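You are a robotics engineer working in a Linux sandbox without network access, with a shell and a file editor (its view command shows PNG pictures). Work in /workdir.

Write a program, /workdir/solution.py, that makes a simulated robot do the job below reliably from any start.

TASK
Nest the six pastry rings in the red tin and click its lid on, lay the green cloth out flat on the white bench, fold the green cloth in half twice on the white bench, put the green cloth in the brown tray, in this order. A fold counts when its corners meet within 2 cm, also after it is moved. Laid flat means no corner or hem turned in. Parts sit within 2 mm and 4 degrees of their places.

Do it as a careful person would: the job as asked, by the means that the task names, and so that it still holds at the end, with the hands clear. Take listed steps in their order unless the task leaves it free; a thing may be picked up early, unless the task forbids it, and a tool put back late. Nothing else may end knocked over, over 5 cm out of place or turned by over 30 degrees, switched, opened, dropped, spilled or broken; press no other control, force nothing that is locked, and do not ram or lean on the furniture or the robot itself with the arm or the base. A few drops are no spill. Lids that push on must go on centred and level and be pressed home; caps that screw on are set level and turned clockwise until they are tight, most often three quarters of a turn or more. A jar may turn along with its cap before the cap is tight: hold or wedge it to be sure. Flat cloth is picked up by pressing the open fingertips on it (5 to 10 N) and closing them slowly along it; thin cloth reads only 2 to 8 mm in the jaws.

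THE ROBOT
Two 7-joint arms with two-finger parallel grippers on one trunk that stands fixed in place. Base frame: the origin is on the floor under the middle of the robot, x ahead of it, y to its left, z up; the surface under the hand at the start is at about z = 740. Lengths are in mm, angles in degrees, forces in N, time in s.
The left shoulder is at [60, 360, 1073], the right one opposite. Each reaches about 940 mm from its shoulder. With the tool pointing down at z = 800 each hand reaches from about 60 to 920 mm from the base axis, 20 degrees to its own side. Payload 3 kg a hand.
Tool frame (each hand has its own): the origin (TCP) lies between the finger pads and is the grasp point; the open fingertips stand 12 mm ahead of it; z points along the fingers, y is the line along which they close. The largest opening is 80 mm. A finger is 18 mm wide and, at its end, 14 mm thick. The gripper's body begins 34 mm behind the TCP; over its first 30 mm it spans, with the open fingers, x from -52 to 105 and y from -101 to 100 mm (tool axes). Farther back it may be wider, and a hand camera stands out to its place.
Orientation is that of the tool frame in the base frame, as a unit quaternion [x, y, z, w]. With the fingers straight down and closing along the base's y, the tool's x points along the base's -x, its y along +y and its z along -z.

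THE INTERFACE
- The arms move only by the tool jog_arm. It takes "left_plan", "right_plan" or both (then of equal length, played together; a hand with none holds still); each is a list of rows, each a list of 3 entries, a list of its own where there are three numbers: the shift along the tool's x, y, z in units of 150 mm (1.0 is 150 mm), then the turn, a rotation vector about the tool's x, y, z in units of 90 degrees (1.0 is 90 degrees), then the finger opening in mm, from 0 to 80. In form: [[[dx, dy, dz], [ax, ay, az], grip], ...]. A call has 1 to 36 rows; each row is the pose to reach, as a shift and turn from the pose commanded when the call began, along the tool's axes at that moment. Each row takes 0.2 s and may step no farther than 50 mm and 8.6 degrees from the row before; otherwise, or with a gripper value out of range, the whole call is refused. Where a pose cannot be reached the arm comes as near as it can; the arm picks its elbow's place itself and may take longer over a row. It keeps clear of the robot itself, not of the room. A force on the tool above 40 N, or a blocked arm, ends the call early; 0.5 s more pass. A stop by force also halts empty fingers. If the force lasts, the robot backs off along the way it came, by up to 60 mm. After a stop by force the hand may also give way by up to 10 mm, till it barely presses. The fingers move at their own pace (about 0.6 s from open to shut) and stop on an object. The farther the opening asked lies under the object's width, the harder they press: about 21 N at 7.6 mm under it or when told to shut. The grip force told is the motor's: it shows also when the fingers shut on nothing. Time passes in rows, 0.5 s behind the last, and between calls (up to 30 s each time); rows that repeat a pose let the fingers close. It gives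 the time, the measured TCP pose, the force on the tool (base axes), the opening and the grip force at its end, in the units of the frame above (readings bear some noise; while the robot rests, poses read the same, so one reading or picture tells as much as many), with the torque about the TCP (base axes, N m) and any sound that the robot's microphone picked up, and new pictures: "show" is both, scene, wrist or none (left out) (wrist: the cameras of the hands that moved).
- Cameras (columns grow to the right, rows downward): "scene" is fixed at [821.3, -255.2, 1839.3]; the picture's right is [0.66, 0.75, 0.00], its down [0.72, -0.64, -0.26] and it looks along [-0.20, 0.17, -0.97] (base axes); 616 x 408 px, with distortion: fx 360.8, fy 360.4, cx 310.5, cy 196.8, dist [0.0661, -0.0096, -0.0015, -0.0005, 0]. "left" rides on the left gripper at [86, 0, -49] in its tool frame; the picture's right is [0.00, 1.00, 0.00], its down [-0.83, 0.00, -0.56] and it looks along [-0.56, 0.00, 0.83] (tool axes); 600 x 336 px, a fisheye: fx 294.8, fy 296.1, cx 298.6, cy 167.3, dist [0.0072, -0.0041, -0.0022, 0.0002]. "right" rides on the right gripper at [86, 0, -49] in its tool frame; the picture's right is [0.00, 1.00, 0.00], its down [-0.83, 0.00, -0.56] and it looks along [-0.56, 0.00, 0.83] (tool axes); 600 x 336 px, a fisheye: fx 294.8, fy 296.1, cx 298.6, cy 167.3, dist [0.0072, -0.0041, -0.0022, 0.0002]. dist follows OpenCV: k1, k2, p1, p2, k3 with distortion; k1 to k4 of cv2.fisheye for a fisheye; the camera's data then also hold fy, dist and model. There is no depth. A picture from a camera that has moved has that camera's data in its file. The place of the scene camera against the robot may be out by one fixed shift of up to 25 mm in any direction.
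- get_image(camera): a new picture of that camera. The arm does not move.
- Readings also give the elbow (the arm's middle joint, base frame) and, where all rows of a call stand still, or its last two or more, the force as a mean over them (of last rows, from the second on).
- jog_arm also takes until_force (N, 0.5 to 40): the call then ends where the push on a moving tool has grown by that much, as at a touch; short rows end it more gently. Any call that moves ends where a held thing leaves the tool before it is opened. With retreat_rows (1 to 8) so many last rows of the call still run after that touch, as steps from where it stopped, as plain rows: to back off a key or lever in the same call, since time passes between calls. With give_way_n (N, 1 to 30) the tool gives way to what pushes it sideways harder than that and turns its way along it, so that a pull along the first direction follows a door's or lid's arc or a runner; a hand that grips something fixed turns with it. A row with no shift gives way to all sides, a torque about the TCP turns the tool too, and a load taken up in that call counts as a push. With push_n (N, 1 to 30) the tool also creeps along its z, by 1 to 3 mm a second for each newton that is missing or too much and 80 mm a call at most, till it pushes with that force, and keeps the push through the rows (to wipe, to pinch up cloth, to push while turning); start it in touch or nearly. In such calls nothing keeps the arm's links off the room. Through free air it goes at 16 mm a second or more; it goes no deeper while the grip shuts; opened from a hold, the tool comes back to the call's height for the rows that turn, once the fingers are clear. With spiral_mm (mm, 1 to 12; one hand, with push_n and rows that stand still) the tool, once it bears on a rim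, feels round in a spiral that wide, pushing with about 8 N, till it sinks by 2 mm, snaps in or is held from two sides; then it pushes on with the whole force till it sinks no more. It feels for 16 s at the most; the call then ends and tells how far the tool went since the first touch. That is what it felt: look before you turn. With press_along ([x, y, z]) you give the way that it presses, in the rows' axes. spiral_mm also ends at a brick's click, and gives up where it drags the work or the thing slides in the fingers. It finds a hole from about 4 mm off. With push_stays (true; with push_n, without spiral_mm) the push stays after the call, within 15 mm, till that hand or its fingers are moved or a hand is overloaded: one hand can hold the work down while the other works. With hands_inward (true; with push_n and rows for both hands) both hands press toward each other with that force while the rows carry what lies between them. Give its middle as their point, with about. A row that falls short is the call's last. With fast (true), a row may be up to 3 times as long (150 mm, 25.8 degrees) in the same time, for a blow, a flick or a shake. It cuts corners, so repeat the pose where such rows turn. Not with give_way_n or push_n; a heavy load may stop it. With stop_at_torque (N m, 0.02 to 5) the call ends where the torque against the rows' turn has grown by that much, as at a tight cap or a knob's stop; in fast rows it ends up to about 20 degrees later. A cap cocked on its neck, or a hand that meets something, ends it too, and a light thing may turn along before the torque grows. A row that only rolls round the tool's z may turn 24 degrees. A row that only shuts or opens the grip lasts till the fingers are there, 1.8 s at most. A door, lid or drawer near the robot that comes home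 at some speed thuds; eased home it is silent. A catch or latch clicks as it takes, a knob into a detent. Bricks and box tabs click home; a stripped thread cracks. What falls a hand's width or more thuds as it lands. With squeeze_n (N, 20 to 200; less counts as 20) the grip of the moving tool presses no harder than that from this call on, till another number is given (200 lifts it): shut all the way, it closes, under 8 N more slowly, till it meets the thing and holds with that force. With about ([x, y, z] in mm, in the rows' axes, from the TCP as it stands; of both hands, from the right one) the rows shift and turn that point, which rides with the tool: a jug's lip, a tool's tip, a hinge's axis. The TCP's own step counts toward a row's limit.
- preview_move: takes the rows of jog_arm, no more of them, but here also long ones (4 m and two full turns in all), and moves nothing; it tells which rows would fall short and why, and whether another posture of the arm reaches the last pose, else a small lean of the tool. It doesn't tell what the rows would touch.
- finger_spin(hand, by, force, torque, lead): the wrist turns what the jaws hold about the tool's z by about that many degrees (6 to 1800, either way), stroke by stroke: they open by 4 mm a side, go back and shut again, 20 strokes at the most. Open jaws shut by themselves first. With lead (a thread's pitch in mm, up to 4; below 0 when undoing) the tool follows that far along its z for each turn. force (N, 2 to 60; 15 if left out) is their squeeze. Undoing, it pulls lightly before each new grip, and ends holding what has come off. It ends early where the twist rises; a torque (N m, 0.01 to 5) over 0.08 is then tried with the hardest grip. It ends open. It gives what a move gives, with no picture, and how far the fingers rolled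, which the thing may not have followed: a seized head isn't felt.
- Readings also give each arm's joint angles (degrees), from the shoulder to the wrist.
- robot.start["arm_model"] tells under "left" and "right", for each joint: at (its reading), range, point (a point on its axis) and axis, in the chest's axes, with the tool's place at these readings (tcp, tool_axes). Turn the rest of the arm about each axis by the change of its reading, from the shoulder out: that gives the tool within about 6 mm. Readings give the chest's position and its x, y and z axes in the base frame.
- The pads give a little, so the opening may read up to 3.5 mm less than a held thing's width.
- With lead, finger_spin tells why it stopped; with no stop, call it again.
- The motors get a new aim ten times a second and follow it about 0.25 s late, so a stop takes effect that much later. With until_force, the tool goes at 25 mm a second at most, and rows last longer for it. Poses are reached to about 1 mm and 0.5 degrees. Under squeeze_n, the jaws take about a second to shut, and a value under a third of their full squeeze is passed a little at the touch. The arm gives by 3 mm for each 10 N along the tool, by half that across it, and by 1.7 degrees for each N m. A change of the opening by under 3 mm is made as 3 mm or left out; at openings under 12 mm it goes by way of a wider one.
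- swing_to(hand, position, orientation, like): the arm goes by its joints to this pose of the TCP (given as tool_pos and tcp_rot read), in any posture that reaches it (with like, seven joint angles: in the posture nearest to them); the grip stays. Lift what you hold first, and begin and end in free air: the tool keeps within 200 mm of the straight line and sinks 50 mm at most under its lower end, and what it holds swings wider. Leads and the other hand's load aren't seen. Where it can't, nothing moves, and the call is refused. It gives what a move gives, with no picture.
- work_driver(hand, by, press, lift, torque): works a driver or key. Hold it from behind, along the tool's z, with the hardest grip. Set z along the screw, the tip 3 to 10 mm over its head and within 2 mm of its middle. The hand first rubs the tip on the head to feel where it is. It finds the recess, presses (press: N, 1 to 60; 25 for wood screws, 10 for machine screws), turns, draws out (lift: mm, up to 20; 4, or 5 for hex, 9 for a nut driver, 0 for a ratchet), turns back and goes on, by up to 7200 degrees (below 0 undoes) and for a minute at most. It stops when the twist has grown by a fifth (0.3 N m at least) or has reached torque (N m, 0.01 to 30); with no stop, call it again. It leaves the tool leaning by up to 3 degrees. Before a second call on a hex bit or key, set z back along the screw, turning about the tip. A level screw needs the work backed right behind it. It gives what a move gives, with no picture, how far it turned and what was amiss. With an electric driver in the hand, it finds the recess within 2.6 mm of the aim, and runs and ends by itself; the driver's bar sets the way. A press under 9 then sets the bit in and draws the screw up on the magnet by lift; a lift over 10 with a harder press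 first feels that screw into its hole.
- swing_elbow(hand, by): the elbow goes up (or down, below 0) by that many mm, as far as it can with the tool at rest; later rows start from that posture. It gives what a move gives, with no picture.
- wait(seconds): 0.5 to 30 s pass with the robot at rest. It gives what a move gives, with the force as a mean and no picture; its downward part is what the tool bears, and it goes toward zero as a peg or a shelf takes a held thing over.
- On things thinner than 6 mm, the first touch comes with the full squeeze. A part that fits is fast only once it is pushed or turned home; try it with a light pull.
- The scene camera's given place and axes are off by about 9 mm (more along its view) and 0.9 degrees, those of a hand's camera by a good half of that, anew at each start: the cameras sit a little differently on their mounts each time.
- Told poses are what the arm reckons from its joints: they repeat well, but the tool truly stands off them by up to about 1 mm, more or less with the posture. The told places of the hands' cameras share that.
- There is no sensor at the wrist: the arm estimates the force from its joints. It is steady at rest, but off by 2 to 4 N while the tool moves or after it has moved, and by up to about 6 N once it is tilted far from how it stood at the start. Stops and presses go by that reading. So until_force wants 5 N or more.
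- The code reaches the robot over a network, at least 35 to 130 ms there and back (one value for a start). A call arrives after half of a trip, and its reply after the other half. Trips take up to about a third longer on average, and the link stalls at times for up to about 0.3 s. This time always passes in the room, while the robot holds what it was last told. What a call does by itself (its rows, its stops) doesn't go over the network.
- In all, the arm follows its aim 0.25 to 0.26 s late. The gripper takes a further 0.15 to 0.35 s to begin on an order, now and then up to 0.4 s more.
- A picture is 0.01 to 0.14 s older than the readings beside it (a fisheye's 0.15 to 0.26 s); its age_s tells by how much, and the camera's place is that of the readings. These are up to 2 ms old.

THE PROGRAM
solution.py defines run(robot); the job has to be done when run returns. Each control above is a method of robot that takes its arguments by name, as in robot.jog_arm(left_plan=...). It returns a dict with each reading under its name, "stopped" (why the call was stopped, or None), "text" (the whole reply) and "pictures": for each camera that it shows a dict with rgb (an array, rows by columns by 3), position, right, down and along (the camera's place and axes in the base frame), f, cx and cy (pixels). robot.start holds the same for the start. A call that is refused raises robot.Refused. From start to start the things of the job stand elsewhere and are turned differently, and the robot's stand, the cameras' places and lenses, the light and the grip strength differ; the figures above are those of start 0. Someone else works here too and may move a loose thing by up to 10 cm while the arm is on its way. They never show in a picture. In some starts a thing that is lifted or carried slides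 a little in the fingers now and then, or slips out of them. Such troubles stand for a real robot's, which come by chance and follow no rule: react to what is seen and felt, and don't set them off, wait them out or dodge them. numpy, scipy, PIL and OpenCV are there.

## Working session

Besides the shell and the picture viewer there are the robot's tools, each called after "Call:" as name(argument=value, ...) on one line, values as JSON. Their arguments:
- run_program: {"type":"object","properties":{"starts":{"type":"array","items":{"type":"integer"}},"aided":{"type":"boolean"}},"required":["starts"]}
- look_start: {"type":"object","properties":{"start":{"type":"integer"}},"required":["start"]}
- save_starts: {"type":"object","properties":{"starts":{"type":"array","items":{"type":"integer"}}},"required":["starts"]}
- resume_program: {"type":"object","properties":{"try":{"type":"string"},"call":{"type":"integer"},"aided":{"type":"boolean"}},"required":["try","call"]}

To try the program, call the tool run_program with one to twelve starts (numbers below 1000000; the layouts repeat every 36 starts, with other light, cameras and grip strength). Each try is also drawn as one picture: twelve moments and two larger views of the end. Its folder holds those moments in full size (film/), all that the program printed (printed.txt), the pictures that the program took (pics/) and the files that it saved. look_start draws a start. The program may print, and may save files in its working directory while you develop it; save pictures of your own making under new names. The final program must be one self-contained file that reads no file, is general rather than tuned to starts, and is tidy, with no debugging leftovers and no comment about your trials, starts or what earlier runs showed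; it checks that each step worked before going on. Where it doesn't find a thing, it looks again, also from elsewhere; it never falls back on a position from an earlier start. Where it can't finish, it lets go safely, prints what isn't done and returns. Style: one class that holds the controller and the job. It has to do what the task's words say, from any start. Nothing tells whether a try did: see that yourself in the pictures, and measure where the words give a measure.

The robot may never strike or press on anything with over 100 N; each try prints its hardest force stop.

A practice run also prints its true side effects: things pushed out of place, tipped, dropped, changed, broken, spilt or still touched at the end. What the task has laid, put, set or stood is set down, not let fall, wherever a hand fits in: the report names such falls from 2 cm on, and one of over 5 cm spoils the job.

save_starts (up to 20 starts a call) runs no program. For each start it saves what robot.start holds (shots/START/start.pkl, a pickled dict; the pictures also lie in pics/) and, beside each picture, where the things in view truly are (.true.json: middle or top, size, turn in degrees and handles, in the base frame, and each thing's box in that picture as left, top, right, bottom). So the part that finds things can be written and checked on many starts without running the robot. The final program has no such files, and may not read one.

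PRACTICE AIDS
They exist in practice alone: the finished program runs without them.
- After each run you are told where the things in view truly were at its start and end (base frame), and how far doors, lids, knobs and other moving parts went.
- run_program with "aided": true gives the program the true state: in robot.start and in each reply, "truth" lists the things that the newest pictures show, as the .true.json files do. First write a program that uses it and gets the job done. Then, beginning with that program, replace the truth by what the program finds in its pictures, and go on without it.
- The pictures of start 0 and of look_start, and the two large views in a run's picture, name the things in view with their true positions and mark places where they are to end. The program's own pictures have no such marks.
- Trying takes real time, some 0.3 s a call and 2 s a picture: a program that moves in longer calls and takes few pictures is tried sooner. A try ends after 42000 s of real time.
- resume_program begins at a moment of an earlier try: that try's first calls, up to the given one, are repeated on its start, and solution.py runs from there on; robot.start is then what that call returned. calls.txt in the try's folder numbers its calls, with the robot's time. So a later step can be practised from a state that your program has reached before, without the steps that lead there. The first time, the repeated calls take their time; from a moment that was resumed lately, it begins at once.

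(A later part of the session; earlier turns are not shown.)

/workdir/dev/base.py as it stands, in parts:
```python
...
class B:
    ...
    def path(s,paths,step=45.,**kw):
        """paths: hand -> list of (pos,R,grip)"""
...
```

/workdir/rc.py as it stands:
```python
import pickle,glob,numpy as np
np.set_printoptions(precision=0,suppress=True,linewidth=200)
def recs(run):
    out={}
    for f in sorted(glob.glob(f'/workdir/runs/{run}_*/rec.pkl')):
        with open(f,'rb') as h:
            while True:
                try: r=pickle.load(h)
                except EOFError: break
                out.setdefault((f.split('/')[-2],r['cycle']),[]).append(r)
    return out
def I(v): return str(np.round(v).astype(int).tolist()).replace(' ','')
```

View /workdir/view/a.png

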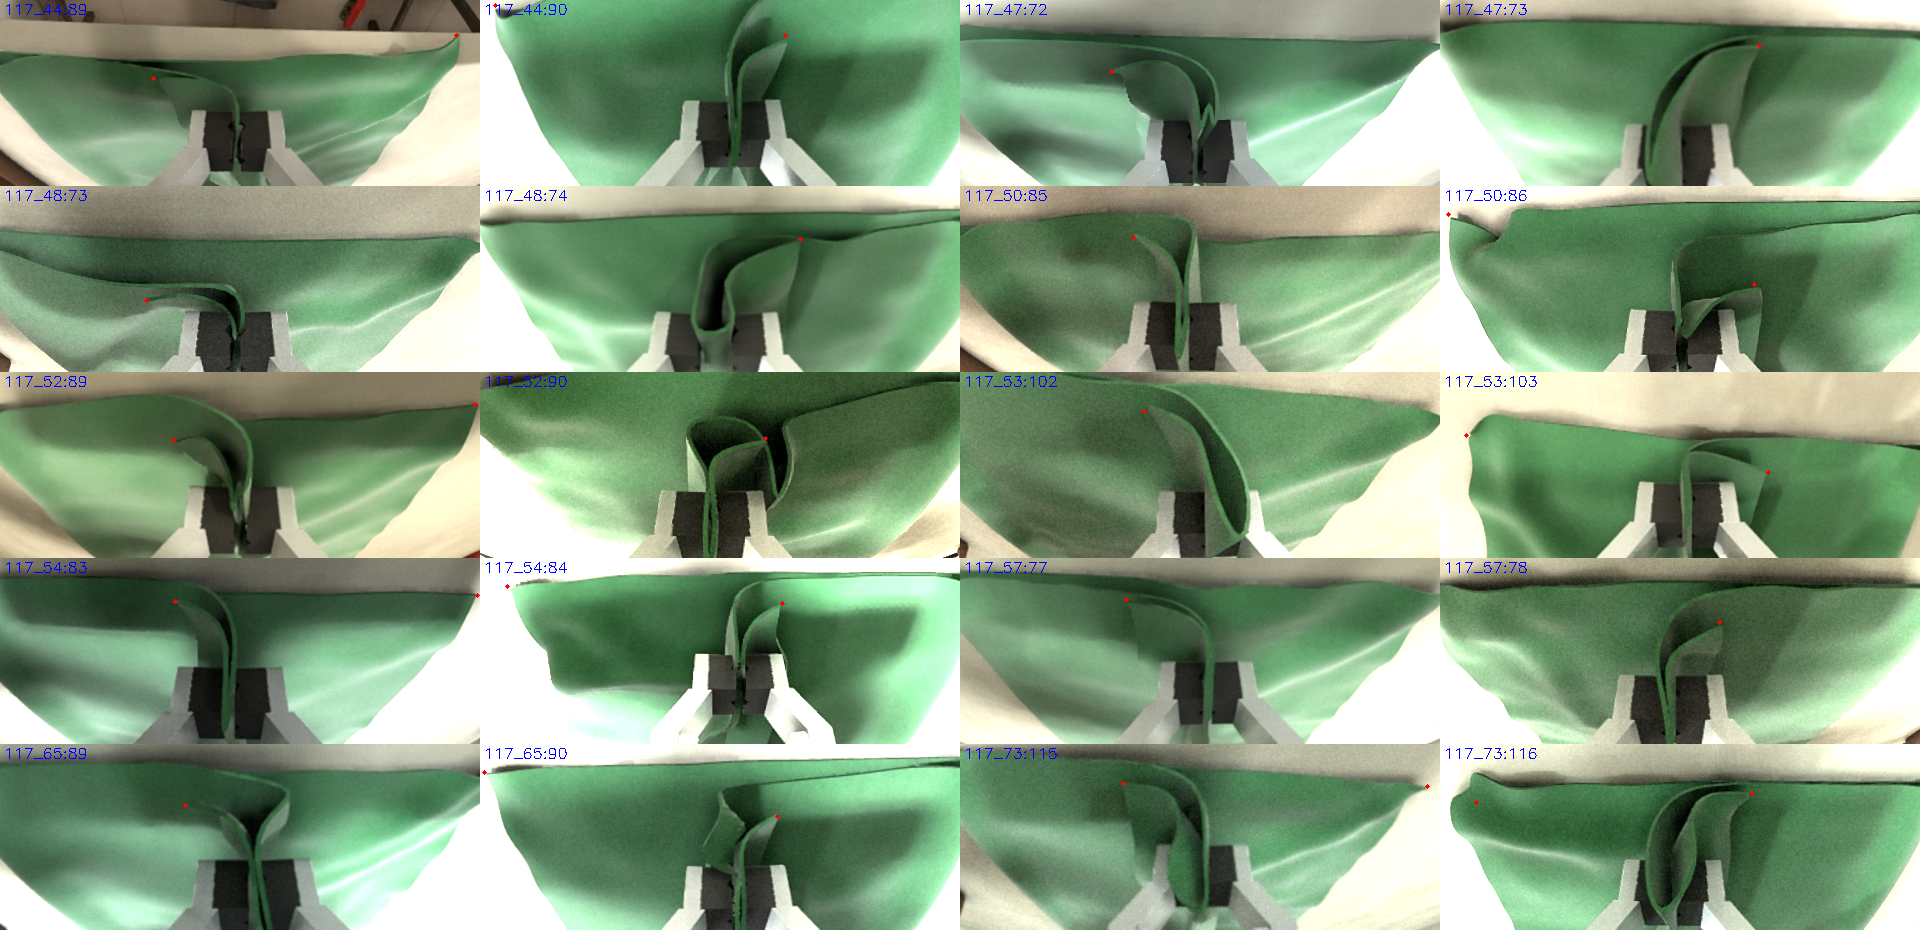

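```bash
cd /workdir; cat > /tmp/e.py <<'E'
import sys; sys.path.insert(0,'/workdir')
from rc import *
for num in (0,1):
 for run in sys.argv[1:]:
  for k,rs in recs(run).items():
    g=lambda kind:[r for r in rs if r['kind']==kind and r.get('number')==num]
    if not g('folded'): continue
    p=g('pinched')[0]; r=g('released')[0]; fs=g('follow')[1:]; irs=g('ironed'); u=g('folded')[0]['onward']
    for h,top,bot in ((('left','T','L'),('right','t','l')) if num==0 else (('left','t','L'),)):
        st=fs+[r]; end=r['true'][bot]
        print(k[0][:3],k[0][-3:],bot,'base-end',I([(x['true'][bot]-end)[:2]@u for x in [p]+fs]),'base-hand',I([(x['true'][bot][:2]-x['poses'][h][:2])@u for x in st]),
          'z',I([x['true'][bot][2]-740 for x in [p]+st]),'est',I([(x['stacks'][h][0]-x['true'][bot])[:2]@u for x in fs]),'e',I([(irs[1]['true'][top]-irs[1]['true'][bot])[:2]@u]))
 print()
E
python3 /tmp/e.py 117 112
```

```text
117 144 L base-end [185,-3,-3,-2] base-hand [245,154,106,93] z [1,-3,-3,-3,-3] est [-15,0,0] e [-9]
117 144 l base-end [158,0,0,0] base-hand [266,136,106,91] z [1,1,1,1,1] est [3,1,1] e [-1]
117 147 L base-end [152,-13,-13,-7] base-hand [246,158,111,96] z [7,7,7,7,8] est [-19,1,1] e [-3]
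117 147 l base-end [173,1,1,1] base-hand [248,141,108,95] z [1,1,1,1,1] est [0,-1,-2] e [0]
117 148 L base-end [144,-16,-16,-10] base-hand [257,189,111,100] z [8,8,8,10,9] est [-51,0,1] e [-22]
117 148 l base-end [157,4,3,2] base-hand [274,143,110,95] z [1,1,1,1,1] est [-2,-2,-3] e [-10]
117 150 L base-end [160,1,1,1] base-hand [256,181,147,133] z [17,18,18,18,17] est [-39,-41,-42] e [-49]
117 150 l base-end [154,-3,-4,-3] base-hand [254,130,98,89] z [6,6,6,6,5] est [10,10,8] e [4]
117 152 L base-end [159,-3,-3,-3] base-hand [247,136,103,92] z [1,1,1,1,1] est [3,2,3] e [3]
117 152 l base-end [154,0,0,0] base-hand [253,141,107,93] z [10,11,11,11,11] est [-1,0,-1] e [-66]
117 153 L base-end [201,-1,-1,-1] base-hand [262,155,100,88] z [8,9,9,9,10] est [-15,4,4] e [-8]
117 153 l base-end [222,-1,0,0] base-hand [241,133,103,89] z [11,11,11,11,10] est [9,5,4] e [6]
117 154 L base-end [156,0,0,0] base-hand [263,170,106,92] z [2,2,2,2,2] est [-31,-1,-2] e [-13]
117 154 l base-end [162,0,0,0] base-hand [264,144,110,95] z [1,3,3,3,2] est [-2,-2,-1] e [-3]
117 157 L base-end [137,-22,-22,-10] base-hand [249,143,116,97] z [7,8,8,8,9] est [-4,2,4] e [-8]
117 157 l base-end [134,0,0,0] base-hand [264,153,119,107] z [1,1,1,1,1] est [-13,-11,-14] e [-24]
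117 165 L base-end [133,-11,-11,-10] base-hand [251,140,103,100] z [1,1,1,1,1] est [-1,3,2] e [6]
117 165 l base-end [150,4,4,4] base-hand [253,142,108,91] z [6,5,5,4,6] est [-2,-1,-1] e [24]
117 173 L base-end [176,-4,-4,-3] base-hand [247,140,106,92] z [6,7,7,8,8] est [-1,0,2] e [-2]
117 173 l base-end [186,0,0,0] base-hand [234,125,91,78] z [1,1,1,1,1] est [17,16,16] e [19]
112 110 L base-end [181,-14,-14,-10] base-hand [250,193,117,109] z [1,0,0,0,0] est [-43,4,3] e [-138]
112 110 l base-end [185,-1,-1,-1] base-hand [263,204,123,104] z [1,1,1,1,1] est [-51,-4,2] e [-112]
112 125 L base-end [168,1,0,0] base-hand [258,158,119,104] z [1,1,1,1,1] est [-9,-2,-2] e [-138]
112 125 l base-end [179,2,2,2] base-hand [257,156,122,106] z [1,1,1,1,1] est [-4,-4,-4] e [-118]
112 125 L base-end [214,-1,-1,-1] base-hand [240,138,117,104] z [9,9,9,9,9] est [13,0,0] e [-106]
112 125 l base-end [204,2,2,2] base-hand [252,147,115,99] z [3,3,3,3,3] est [4,3,4] e [-115]
112 130 L base-end [181,-1,-1,0] base-hand [246,147,118,105] z [1,1,1,1,1] est [2,-1,-3] e [-99]
112 130 l base-end [176,0,0,0] base-hand [252,154,118,103] z [6,7,7,7,7] est [-1,0,1] e [-97]
112 133 L base-end [198,0,0,0] base-hand [258,158,118,102] z [8,9,9,9,9] est [-7,-1,0] e [-135]
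112 133 l base-end [211,0,0,0] base-hand [245,146,111,98] z [1,1,1,1,1] est [7,6,6] e [-91]
112 134 L base-end [185,-1,-1,-1] base-hand [242,131,113,97] z [13,14,13,14,13] est [21,4,7] e [-96]
112 134 l base-end [173,1,1,2] base-hand [264,153,121,104] z [4,3,3,3,4] est [0,-1,-2] e [-130]
112 134 L base-end [174,-1,-1,-1] base-hand [244,136,109,94] z [13,15,15,15,14] est [14,7,9] e [-76]
112 134 l base-end [163,-1,-1,-1] base-hand [261,152,119,108] z [3,2,2,1,1] est [1,0,-2] e [-92]
112 134 L base-end [182,-2,-2,-2] base-hand [250,132,117,104] z [6,6,6,6,6] est [18,0,0] e [-28]
112 134 l base-end [179,1,1,1] base-hand [255,138,103,90] z [19,19,19,19,19] est [15,15,14] e [-79]
112 136 L base-end [161,-1,-1,0] base-hand [244,177,112,99] z [2,2,2,2,2] est [-26,5,4] e [-97]
112 136 l base-end [164,0,0,0] base-hand [247,155,120,107] z [3,3,3,3,4] est [-2,-2,-1] e [-72]
112 136 L base-end [191,-2,-2,-2] base-hand [248,154,112,100] z [1,1,1,1,1] est [-4,4,4] e [-81]
112 136 l base-end [197,0,0,0] base-hand [241,143,111,97] z [12,12,12,12,12] est [9,8,8] e [-60]
112 138 L base-end [156,1,1,1] base-hand [253,158,121,105] z [3,4,4,4,4] est [-3,-4,-5] e [-124]
112 138 l base-end [137,-4,-4,-4] base-hand [268,151,118,110] z [1,1,1,1,1] est [1,0,0] e [-88]
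112 138 L base-end [175,-1,-1,0] base-hand [255,144,103,91] z [16,16,16,16,16] est [7,14,12] e [-69]
112 138 l base-end [181,-1,0,0] base-hand [258,147,117,104] z [4,4,3,3,3] est [8,2,2] e [-106]
112 138 L base-end [167,1,1,0] base-hand [261,150,105,91] z [15,15,15,14,15] est [1,10,12] e [-106]
112 138 l base-end [167,-10,-10,-7] base-hand [258,146,119,110] z [1,1,1,1,1] est [6,2,1] e [-115]
112 139 L base-end [180,0,0,0] base-hand [246,146,110,93] z [17,17,17,17,17] est [4,7,10] e [-103]
112 139 l base-end [180,-5,-5,-3] base-hand [254,150,120,108] z [1,1,1,1,1] est [3,0,0] e [-138]
112 139 L base-end [207,0,0,0] base-hand [244,140,117,103] z [6,5,5,5,5] est [10,-2,-3] e [-139]
112 139 l base-end [197,0,0,0] base-hand [256,150,118,104] z [1,1,1,1,1] est [2,1,0] e [-90]
112 141 L base-end [202,-1,-1,-1] base-hand [253,158,119,106] z [3,4,4,4,4] est [-8,-3,-3] e [-107]
112 141 l base-end [212,0,0,0] base-hand [248,155,120,106] z [9,10,10,10,10] est [-2,-1,-2] e [-129]
112 141 L base-end [162,-8,-8,-6] base-hand [258,158,109,97] z [16,17,17,17,18] est [-7,10,10] e [-111]
112 141 l base-end [177,0,0,0] base-hand [253,151,118,105] z [11,11,11,11,11] est [1,0,-1] e [-121]
112 143 L base-end [215,0,0,0] base-hand [262,166,115,102] z [5,5,5,5,5] est [-10,1,0] e [-110]
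112 143 l base-end [218,-13,-13,-8] base-hand [255,150,121,107] z [10,9,9,11,11] est [2,3,5] e [-94]

117 144 L base-end [-1,0,0] base-hand [113,87,81] z [0,-1,-1,-1] est [0,0] e [13]
117 147 L base-end [-4,-2,-2] base-hand [118,96,90] z [4,4,4,4] est [-6,-5] e [-3]
117 148 L base-end [-3,0,0] base-hand [114,85,79] z [7,7,7,7] est [4,4] e [22]
117 150 L base-end [-13,0,0] base-hand [114,71,67] z [15,16,16,16] est [7,4] e [22]
117 154 L base-end [0,0,0] base-hand [114,91,86] z [1,1,1,1] est [-3,-2] e [5]
117 157 L base-end [-2,0,0] base-hand [128,99,93] z [3,3,3,3] est [-1,-1] e [9]
117 165 L base-end [-2,-2,-2] base-hand [115,85,81] z [1,1,1,1] est [3,4] e [2]
117 173 L base-end [-1,0,0] base-hand [117,93,86] z [5,5,5,5] est [-8,-8] e [12]
112 110 L base-end [-9,0,0] base-hand [121,93,87] z [1,0,0,0] est [-5,-6] e [11]
112 125 L base-end [-10,-7,-4] base-hand [118,98,95] z [1,1,1,1] est [-7,-7] e [-68]
112 125 L base-end [-1,-1,-1] base-hand [117,89,83] z [9,9,9,9] est [-1,-1] e [-71]
112 141 L base-end [-15,0,-1] base-hand [126,89,84] z [3,4,4,4] est [-3,-3] e [-38]
112 141 L base-end [-3,1,1] base-hand [116,79,73] z [15,16,16,16] est [9,7] e [26]
112 143 L base-end [-10,0,0] base-hand [123,93,86] z [5,5,5,5] est [-5,-6] e [-40]
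```

```bash
cd /workdir; grep -h "MARK fold[12]" runs/10[0-7]_*/log.txt /dev/null -H | sed 's/runs\///; s/_start/_/; s/\/log.txt:\[[0-9]*s p[0-9]*\] MARK//' | cut -c1-110
```

```text
100_10 fold1 [798. 196.] T-L [-18.   5.   3.] own2 [440. 210.] T-L [ 5. -6. 17.] own3 nn 19
100_10 fold2 [[-2,-4,13],[5,6,14],[13,4,16],[0,0,1]] at [457. 214.] nn 13 all 20 top 16
100_15 fold1 [727. 227.] T-L [13. -5.  1.] own1 [388. 200.] T-L [ 4.  1. 12.] own3 nn 14
100_15 fold2 [[-2,-1,6],[-18,-8,3],[-12,-14,6],[0,0,1]] at [390. 205.] nn 9 all 20 top 15
100_27 fold1 [743. 214.] T-L [-8. -5.  5.] own0 [393. 180.] T-L [11.  4. 10.] own1 nn 15
100_27 fold2 [[5,2,7],[18,8,4],[19,9,7],[0,0,3]] at [386. 176.] nn 7 all 21 top 18
103_3 fold1 [750. 221.] T-L [ -9. -10.   1.] own2 [406. 190.] T-L [5. 4. 7.] own3 nn 13
103_3 fold2 [[5,4,5],[-5,4,9],[17,12,13],[0,0,1]] at [406. 190.] nn 16 all 24 top 17
103_3 fold2 iron3 [[4,3,5],[-5,4,10],[17,11,14],[0,0,1]] at [411. 191.] nn 18 all 24 top 19
103_3 fold2 pat [[5,4,5],[-5,4,10],[16,11,13],[0,0,1]] at [411. 191.] nn 15 all 23 top 19
103_38 fold1 [799. 142.] T-L [-22.  -4.   5.] own0 [453. 118.] T-L [8. 1. 7.] own1 nn 23
103_38 fold1 pat [799. 142.] T-L [-22.  -4.   5.] own0 [453. 118.] T-L [4. 3. 2.] own1 nn 23
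103_38 fold2 [[4,8,12],[0,0,-1],[0,0,1],[1,2,2]] at [440. 115.] nn 12 all 16 top 15
103_38 fold2 iron3 [[5,9,13],[0,0,1],[0,0,3],[1,3,3]] at [444. 116.] nn 12 all 16 top 15
103_38 fold2 pat [[6,9,13],[0,0,1],[0,1,3],[2,3,3]] at [444. 116.] nn 12 all 16 top 15
103_44 fold1 [763. 175.] T-L [-18.   5.  15.] own3 [408. 202.] T-L [ 11. -14.  23.] own2 nn 29
103_44 fold1 pat [763. 175.] T-L [-18.   5.  15.] own3 [412. 204.] T-L [ 7. -5. 10.] own2 nn 24
103_44 fold2 [[7,2,11],[2,-5,10],[0,0,1],[6,-15,26]] at [383. 187.] nn 19 all 30 top 26
103_44 fold2 iron3 [[7,3,9],[2,-3,9],[0,0,1],[2,-12,20]] at [375. 182.] nn 14 all 23 top 20
103_44 fold2 pat [[7,3,9],[2,-3,8],[0,0,1],[4,-11,17]] at [375. 182.] nn 12 all 20 top 20
103_49 fold1 [718. 166.] T-L [11. -1.  1.] own2 [391. 134.] T-L [-15.  49.   1.] own3 nn 51
103_49 fold2 [[-16,51,3],[143,-47,23],[4,58,9],[0,0,2]] at [392. 129.] nn 152 all 188 top 23
103_49 fold2 iron3 [[-17,51,3],[143,-46,23],[3,60,8],[0,0,2]] at [396. 128.] nn 152 all 188 top 23
103_49 fold2 pat [[0,0,2],[160,-98,22],[21,9,8],[17,-51,2]] at [379. 179.] nn 152 all 189 top 22
103_52 fold1 [791. 212.] T-L [-24. -24.  29.] own0 [448. 184.] T-L [-9.  2.  4.] own2 nn 45
103_52 fold1 pat [791. 212.] T-L [-24. -24.  29.] own0 [448. 185.] T-L [-10.   1.   4.] own2 nn 45
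103_52 fold2 [[1,9,7],[9,16,5],[16,12,4],[0,0,1]] at [435. 172.] nn 11 all 20 top 21
103_52 fold2 iron3 [[1,9,7],[9,15,5],[16,12,4],[0,0,1]] at [435. 172.] nn 11 all 20 top 21
103_57 fold1 [728. 168.] T-L [-9. 16. 10.] own1 [422. 140.] T-L [29. 15.  1.] own0 nn 33
103_57 fold1 pat [728. 168.] T-L [-9. 16. 10.] own1 [451. 156.] T-L [-29. -16.   2.] own3 nn 33
103_65 fold1 [754. 191.] T-L [-13.  -1.   7.] own3 [398. 187.] T-L [ 24. -20.  31.] own2 nn 44
103_65 fold1 pat [752. 192.] T-L [-13.  -1.   7.] own3 [397. 187.] T-L [ 27. -18.  21.] own2 nn 39
103_65 fold2 [[18,-2,3],[2,-28,23],[0,0,1],[198,-140,7]] at [393. 180.] nn 226 all 243 top 37
103_65 fold2 iron3 [[19,-3,3],[1,-28,23],[0,0,1],[193,-147,5]] at [396. 181.] nn 226 all 243 top 35
103_65 fold2 pat [[21,3,6],[1,-33,18],[0,0,1],[192,-146,5]] at [396. 181.] nn 222 all 241 top 35
103_65 fold1 [745. 210.] T-L [ -2. -33.  26.] own0 [413. 127.] T-L [  8. -10.   4.] own1 nn 42
103_68 fold1 [771. 194.] T-L [-14.   2.  17.] own2 [420. 181.] T-L [8. 5. 2.] own3 nn 22
103_68 fold2 [[3,2,2],[-14,1,2],[-16,-13,8],[0,0,1]] at [430. 175.] nn 15 all 25 top 22
103_68 fold2 iron3 [[15,0,2],[0,0,1],[-2,-14,7],[13,-2,1]] at [421. 177.] nn 15 all 23 top 23
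104_27 fold1 L[404,117,3] T-L[-9,3,2] l[761,98,1] t-l[-13,19,3] nn 23 top 16
104_27 fold2 L[426,100,2] T[-9,3,2] t[-3,9,9] l[169,-82,19] all 198 top 31
105_27 fold1 L[395,106,3] T-L[-11,4,9] l[753,91,1] t-l[-16,22,4] nn 27 top 16
105_27 fold2 L[411,105,2] T-L[-12,4,8] l[577,-26,13] t-l[-183,117,-8] nn 217 top 29
106_27 fold1 L[407,95,4] T-L[2,-11,0] l[763,90,1] t-l[-9,-2,7] nn 12 top 16
106_27 fold2 L[409,89,3] T[-5,-13,0] t[16,7,-1] l[17,5,12] all 31 top 25
107_106 fold1 L[490,35,10] T-L[1,-5,0] l[842,50,5] t-l[-8,-8,7] nn 13 top 15
107_106 fold2 L[486,43,5] T[-5,-11,-2] t[-18,-7,-2] l[-9,-5,2] all 19 top 19
107_76 fold1 L[391,75,5] T-L[0,-5,4] l[747,85,6] t-l[-14,-11,7] nn 19 top 13
107_76 fold2 L[387,75,4] T[-4,-8,2] t[-4,-12,2] l[4,7,12] all 23 top 23
107_78 fold1 L[418,209,2] T-L[-7,-27,-1] l[759,143,12] t-l[-6,-9,0] nn 28 top 17
107_78 fold2 L[424,203,1] T[-10,-27,0] t[-15,-20,1] l[-11,-5,4] all 29 top 17
107_79 fold1 L[428,99,7] T-L[-4,-18,0] l[781,77,1] t-l[-14,-6,6] nn 18 top 16
107_79 fold2 L[416,34,-689] T[49,85,-45] t[-11,105,-50] l[-73,35,-34] all 132 top -662
107_90 fold1 L[425,89,6] T-L[-14,-17,-5] l[775,86,1] t-l[-14,-5,6] nn 23 top 16
107_90 fold2 L[431,87,3] T[-17,-15,-2] t[-16,-6,3] l[-14,1,16] all 24 top 22
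107_90 fold1 L[443,102,6] T-L[5,-11,1] l[795,100,1] t-l[-5,-8,18] nn 20 top 19
107_90 fold2 L[449,100,3] T[1,-14,4] t[2,-3,1] l[13,-2,16] all 21 top 20
107_92 fold1 L[413,91,1] T-L[8,-14,5] l[755,56,1] t-l[6,9,6] nn 17 top 15
107_92 fold2 L[383,86,2] T[1,-15,4] t[-1,2,6] l[27,-26,54] all 66 top 56
107_92 fold1 L[395,85,1] T-L[3,-5,2] l[735,88,1] t-l[3,13,10] nn 17 top 16
107_92 fold2 L[406,87,1] T[-4,-9,2] t[2,2,5] l[25,-9,19] all 34 top 20
107_95 fold1 L[453,71,6] T-L[-3,-33,12] l[805,66,10] t-l[-10,-8,-1] nn 35 top 18
107_95 fold2 L[464,97,7] T[-19,-23,6] t[-14,-7,11] l[12,-30,35] all 48 top 42
```

```bash
cd /workdir; python3 hv.py 4 117_start144:105,106 117_start147:88,89 117_start148:89,90 117_start150:101,102 117_start154:99,100 117_start157:93,94 117_start165:105,106 117_start173:131,132; cat iv.py; sed -n '/def fold_over/,/def fold_twice/p' dev/src_103/70_fold.py
```

```text
import sys
exec(open('dev/off.py').read())
# iv.py cols RUN_startS:N,N : bright crops round the true corner nearest to the view's middle
ims=[]
for it in sys.argv[2:]:
    st,ns=it.split(':')
    for n in ns.split(','):
        s=load(st,n); o=np.array(s.T['cloth']['own_corners'],float); q=project(s,o); k=np.linalg.norm(q-[300,168],axis=1); c=q[k<k.min()+110].mean(axis=0)
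        M=np.array([[1.5,0,180-1.5*c[0]],[0,1.5,150-1.5*c[1]]]); im=cv2.warpAffine(s.rgb[...,::-1].astype(np.float32),M,(360,300),flags=cv2.INTER_CUBIC); m=cv2.warpAffine(colour_mask(s,'cloth'),M,(360,300))>.5
        med=np.median(im[m],axis=0); im=np.ascontiguousarray(np.clip((im/med[1])**1.6*130,0,255).astype(np.uint8))
        for p in q: cv2.circle(im,tuple(int(v) for v in M@np.r_[p,1]),2,(0,0,255),-1)
        cv2.putText(im,f"{st[-3:]}:{n}",(3,14),0,.5,(255,0,0),1); ims.append(im)
cv2.imwrite('view/a.png',mont(ims,int(sys.argv[1])))
```

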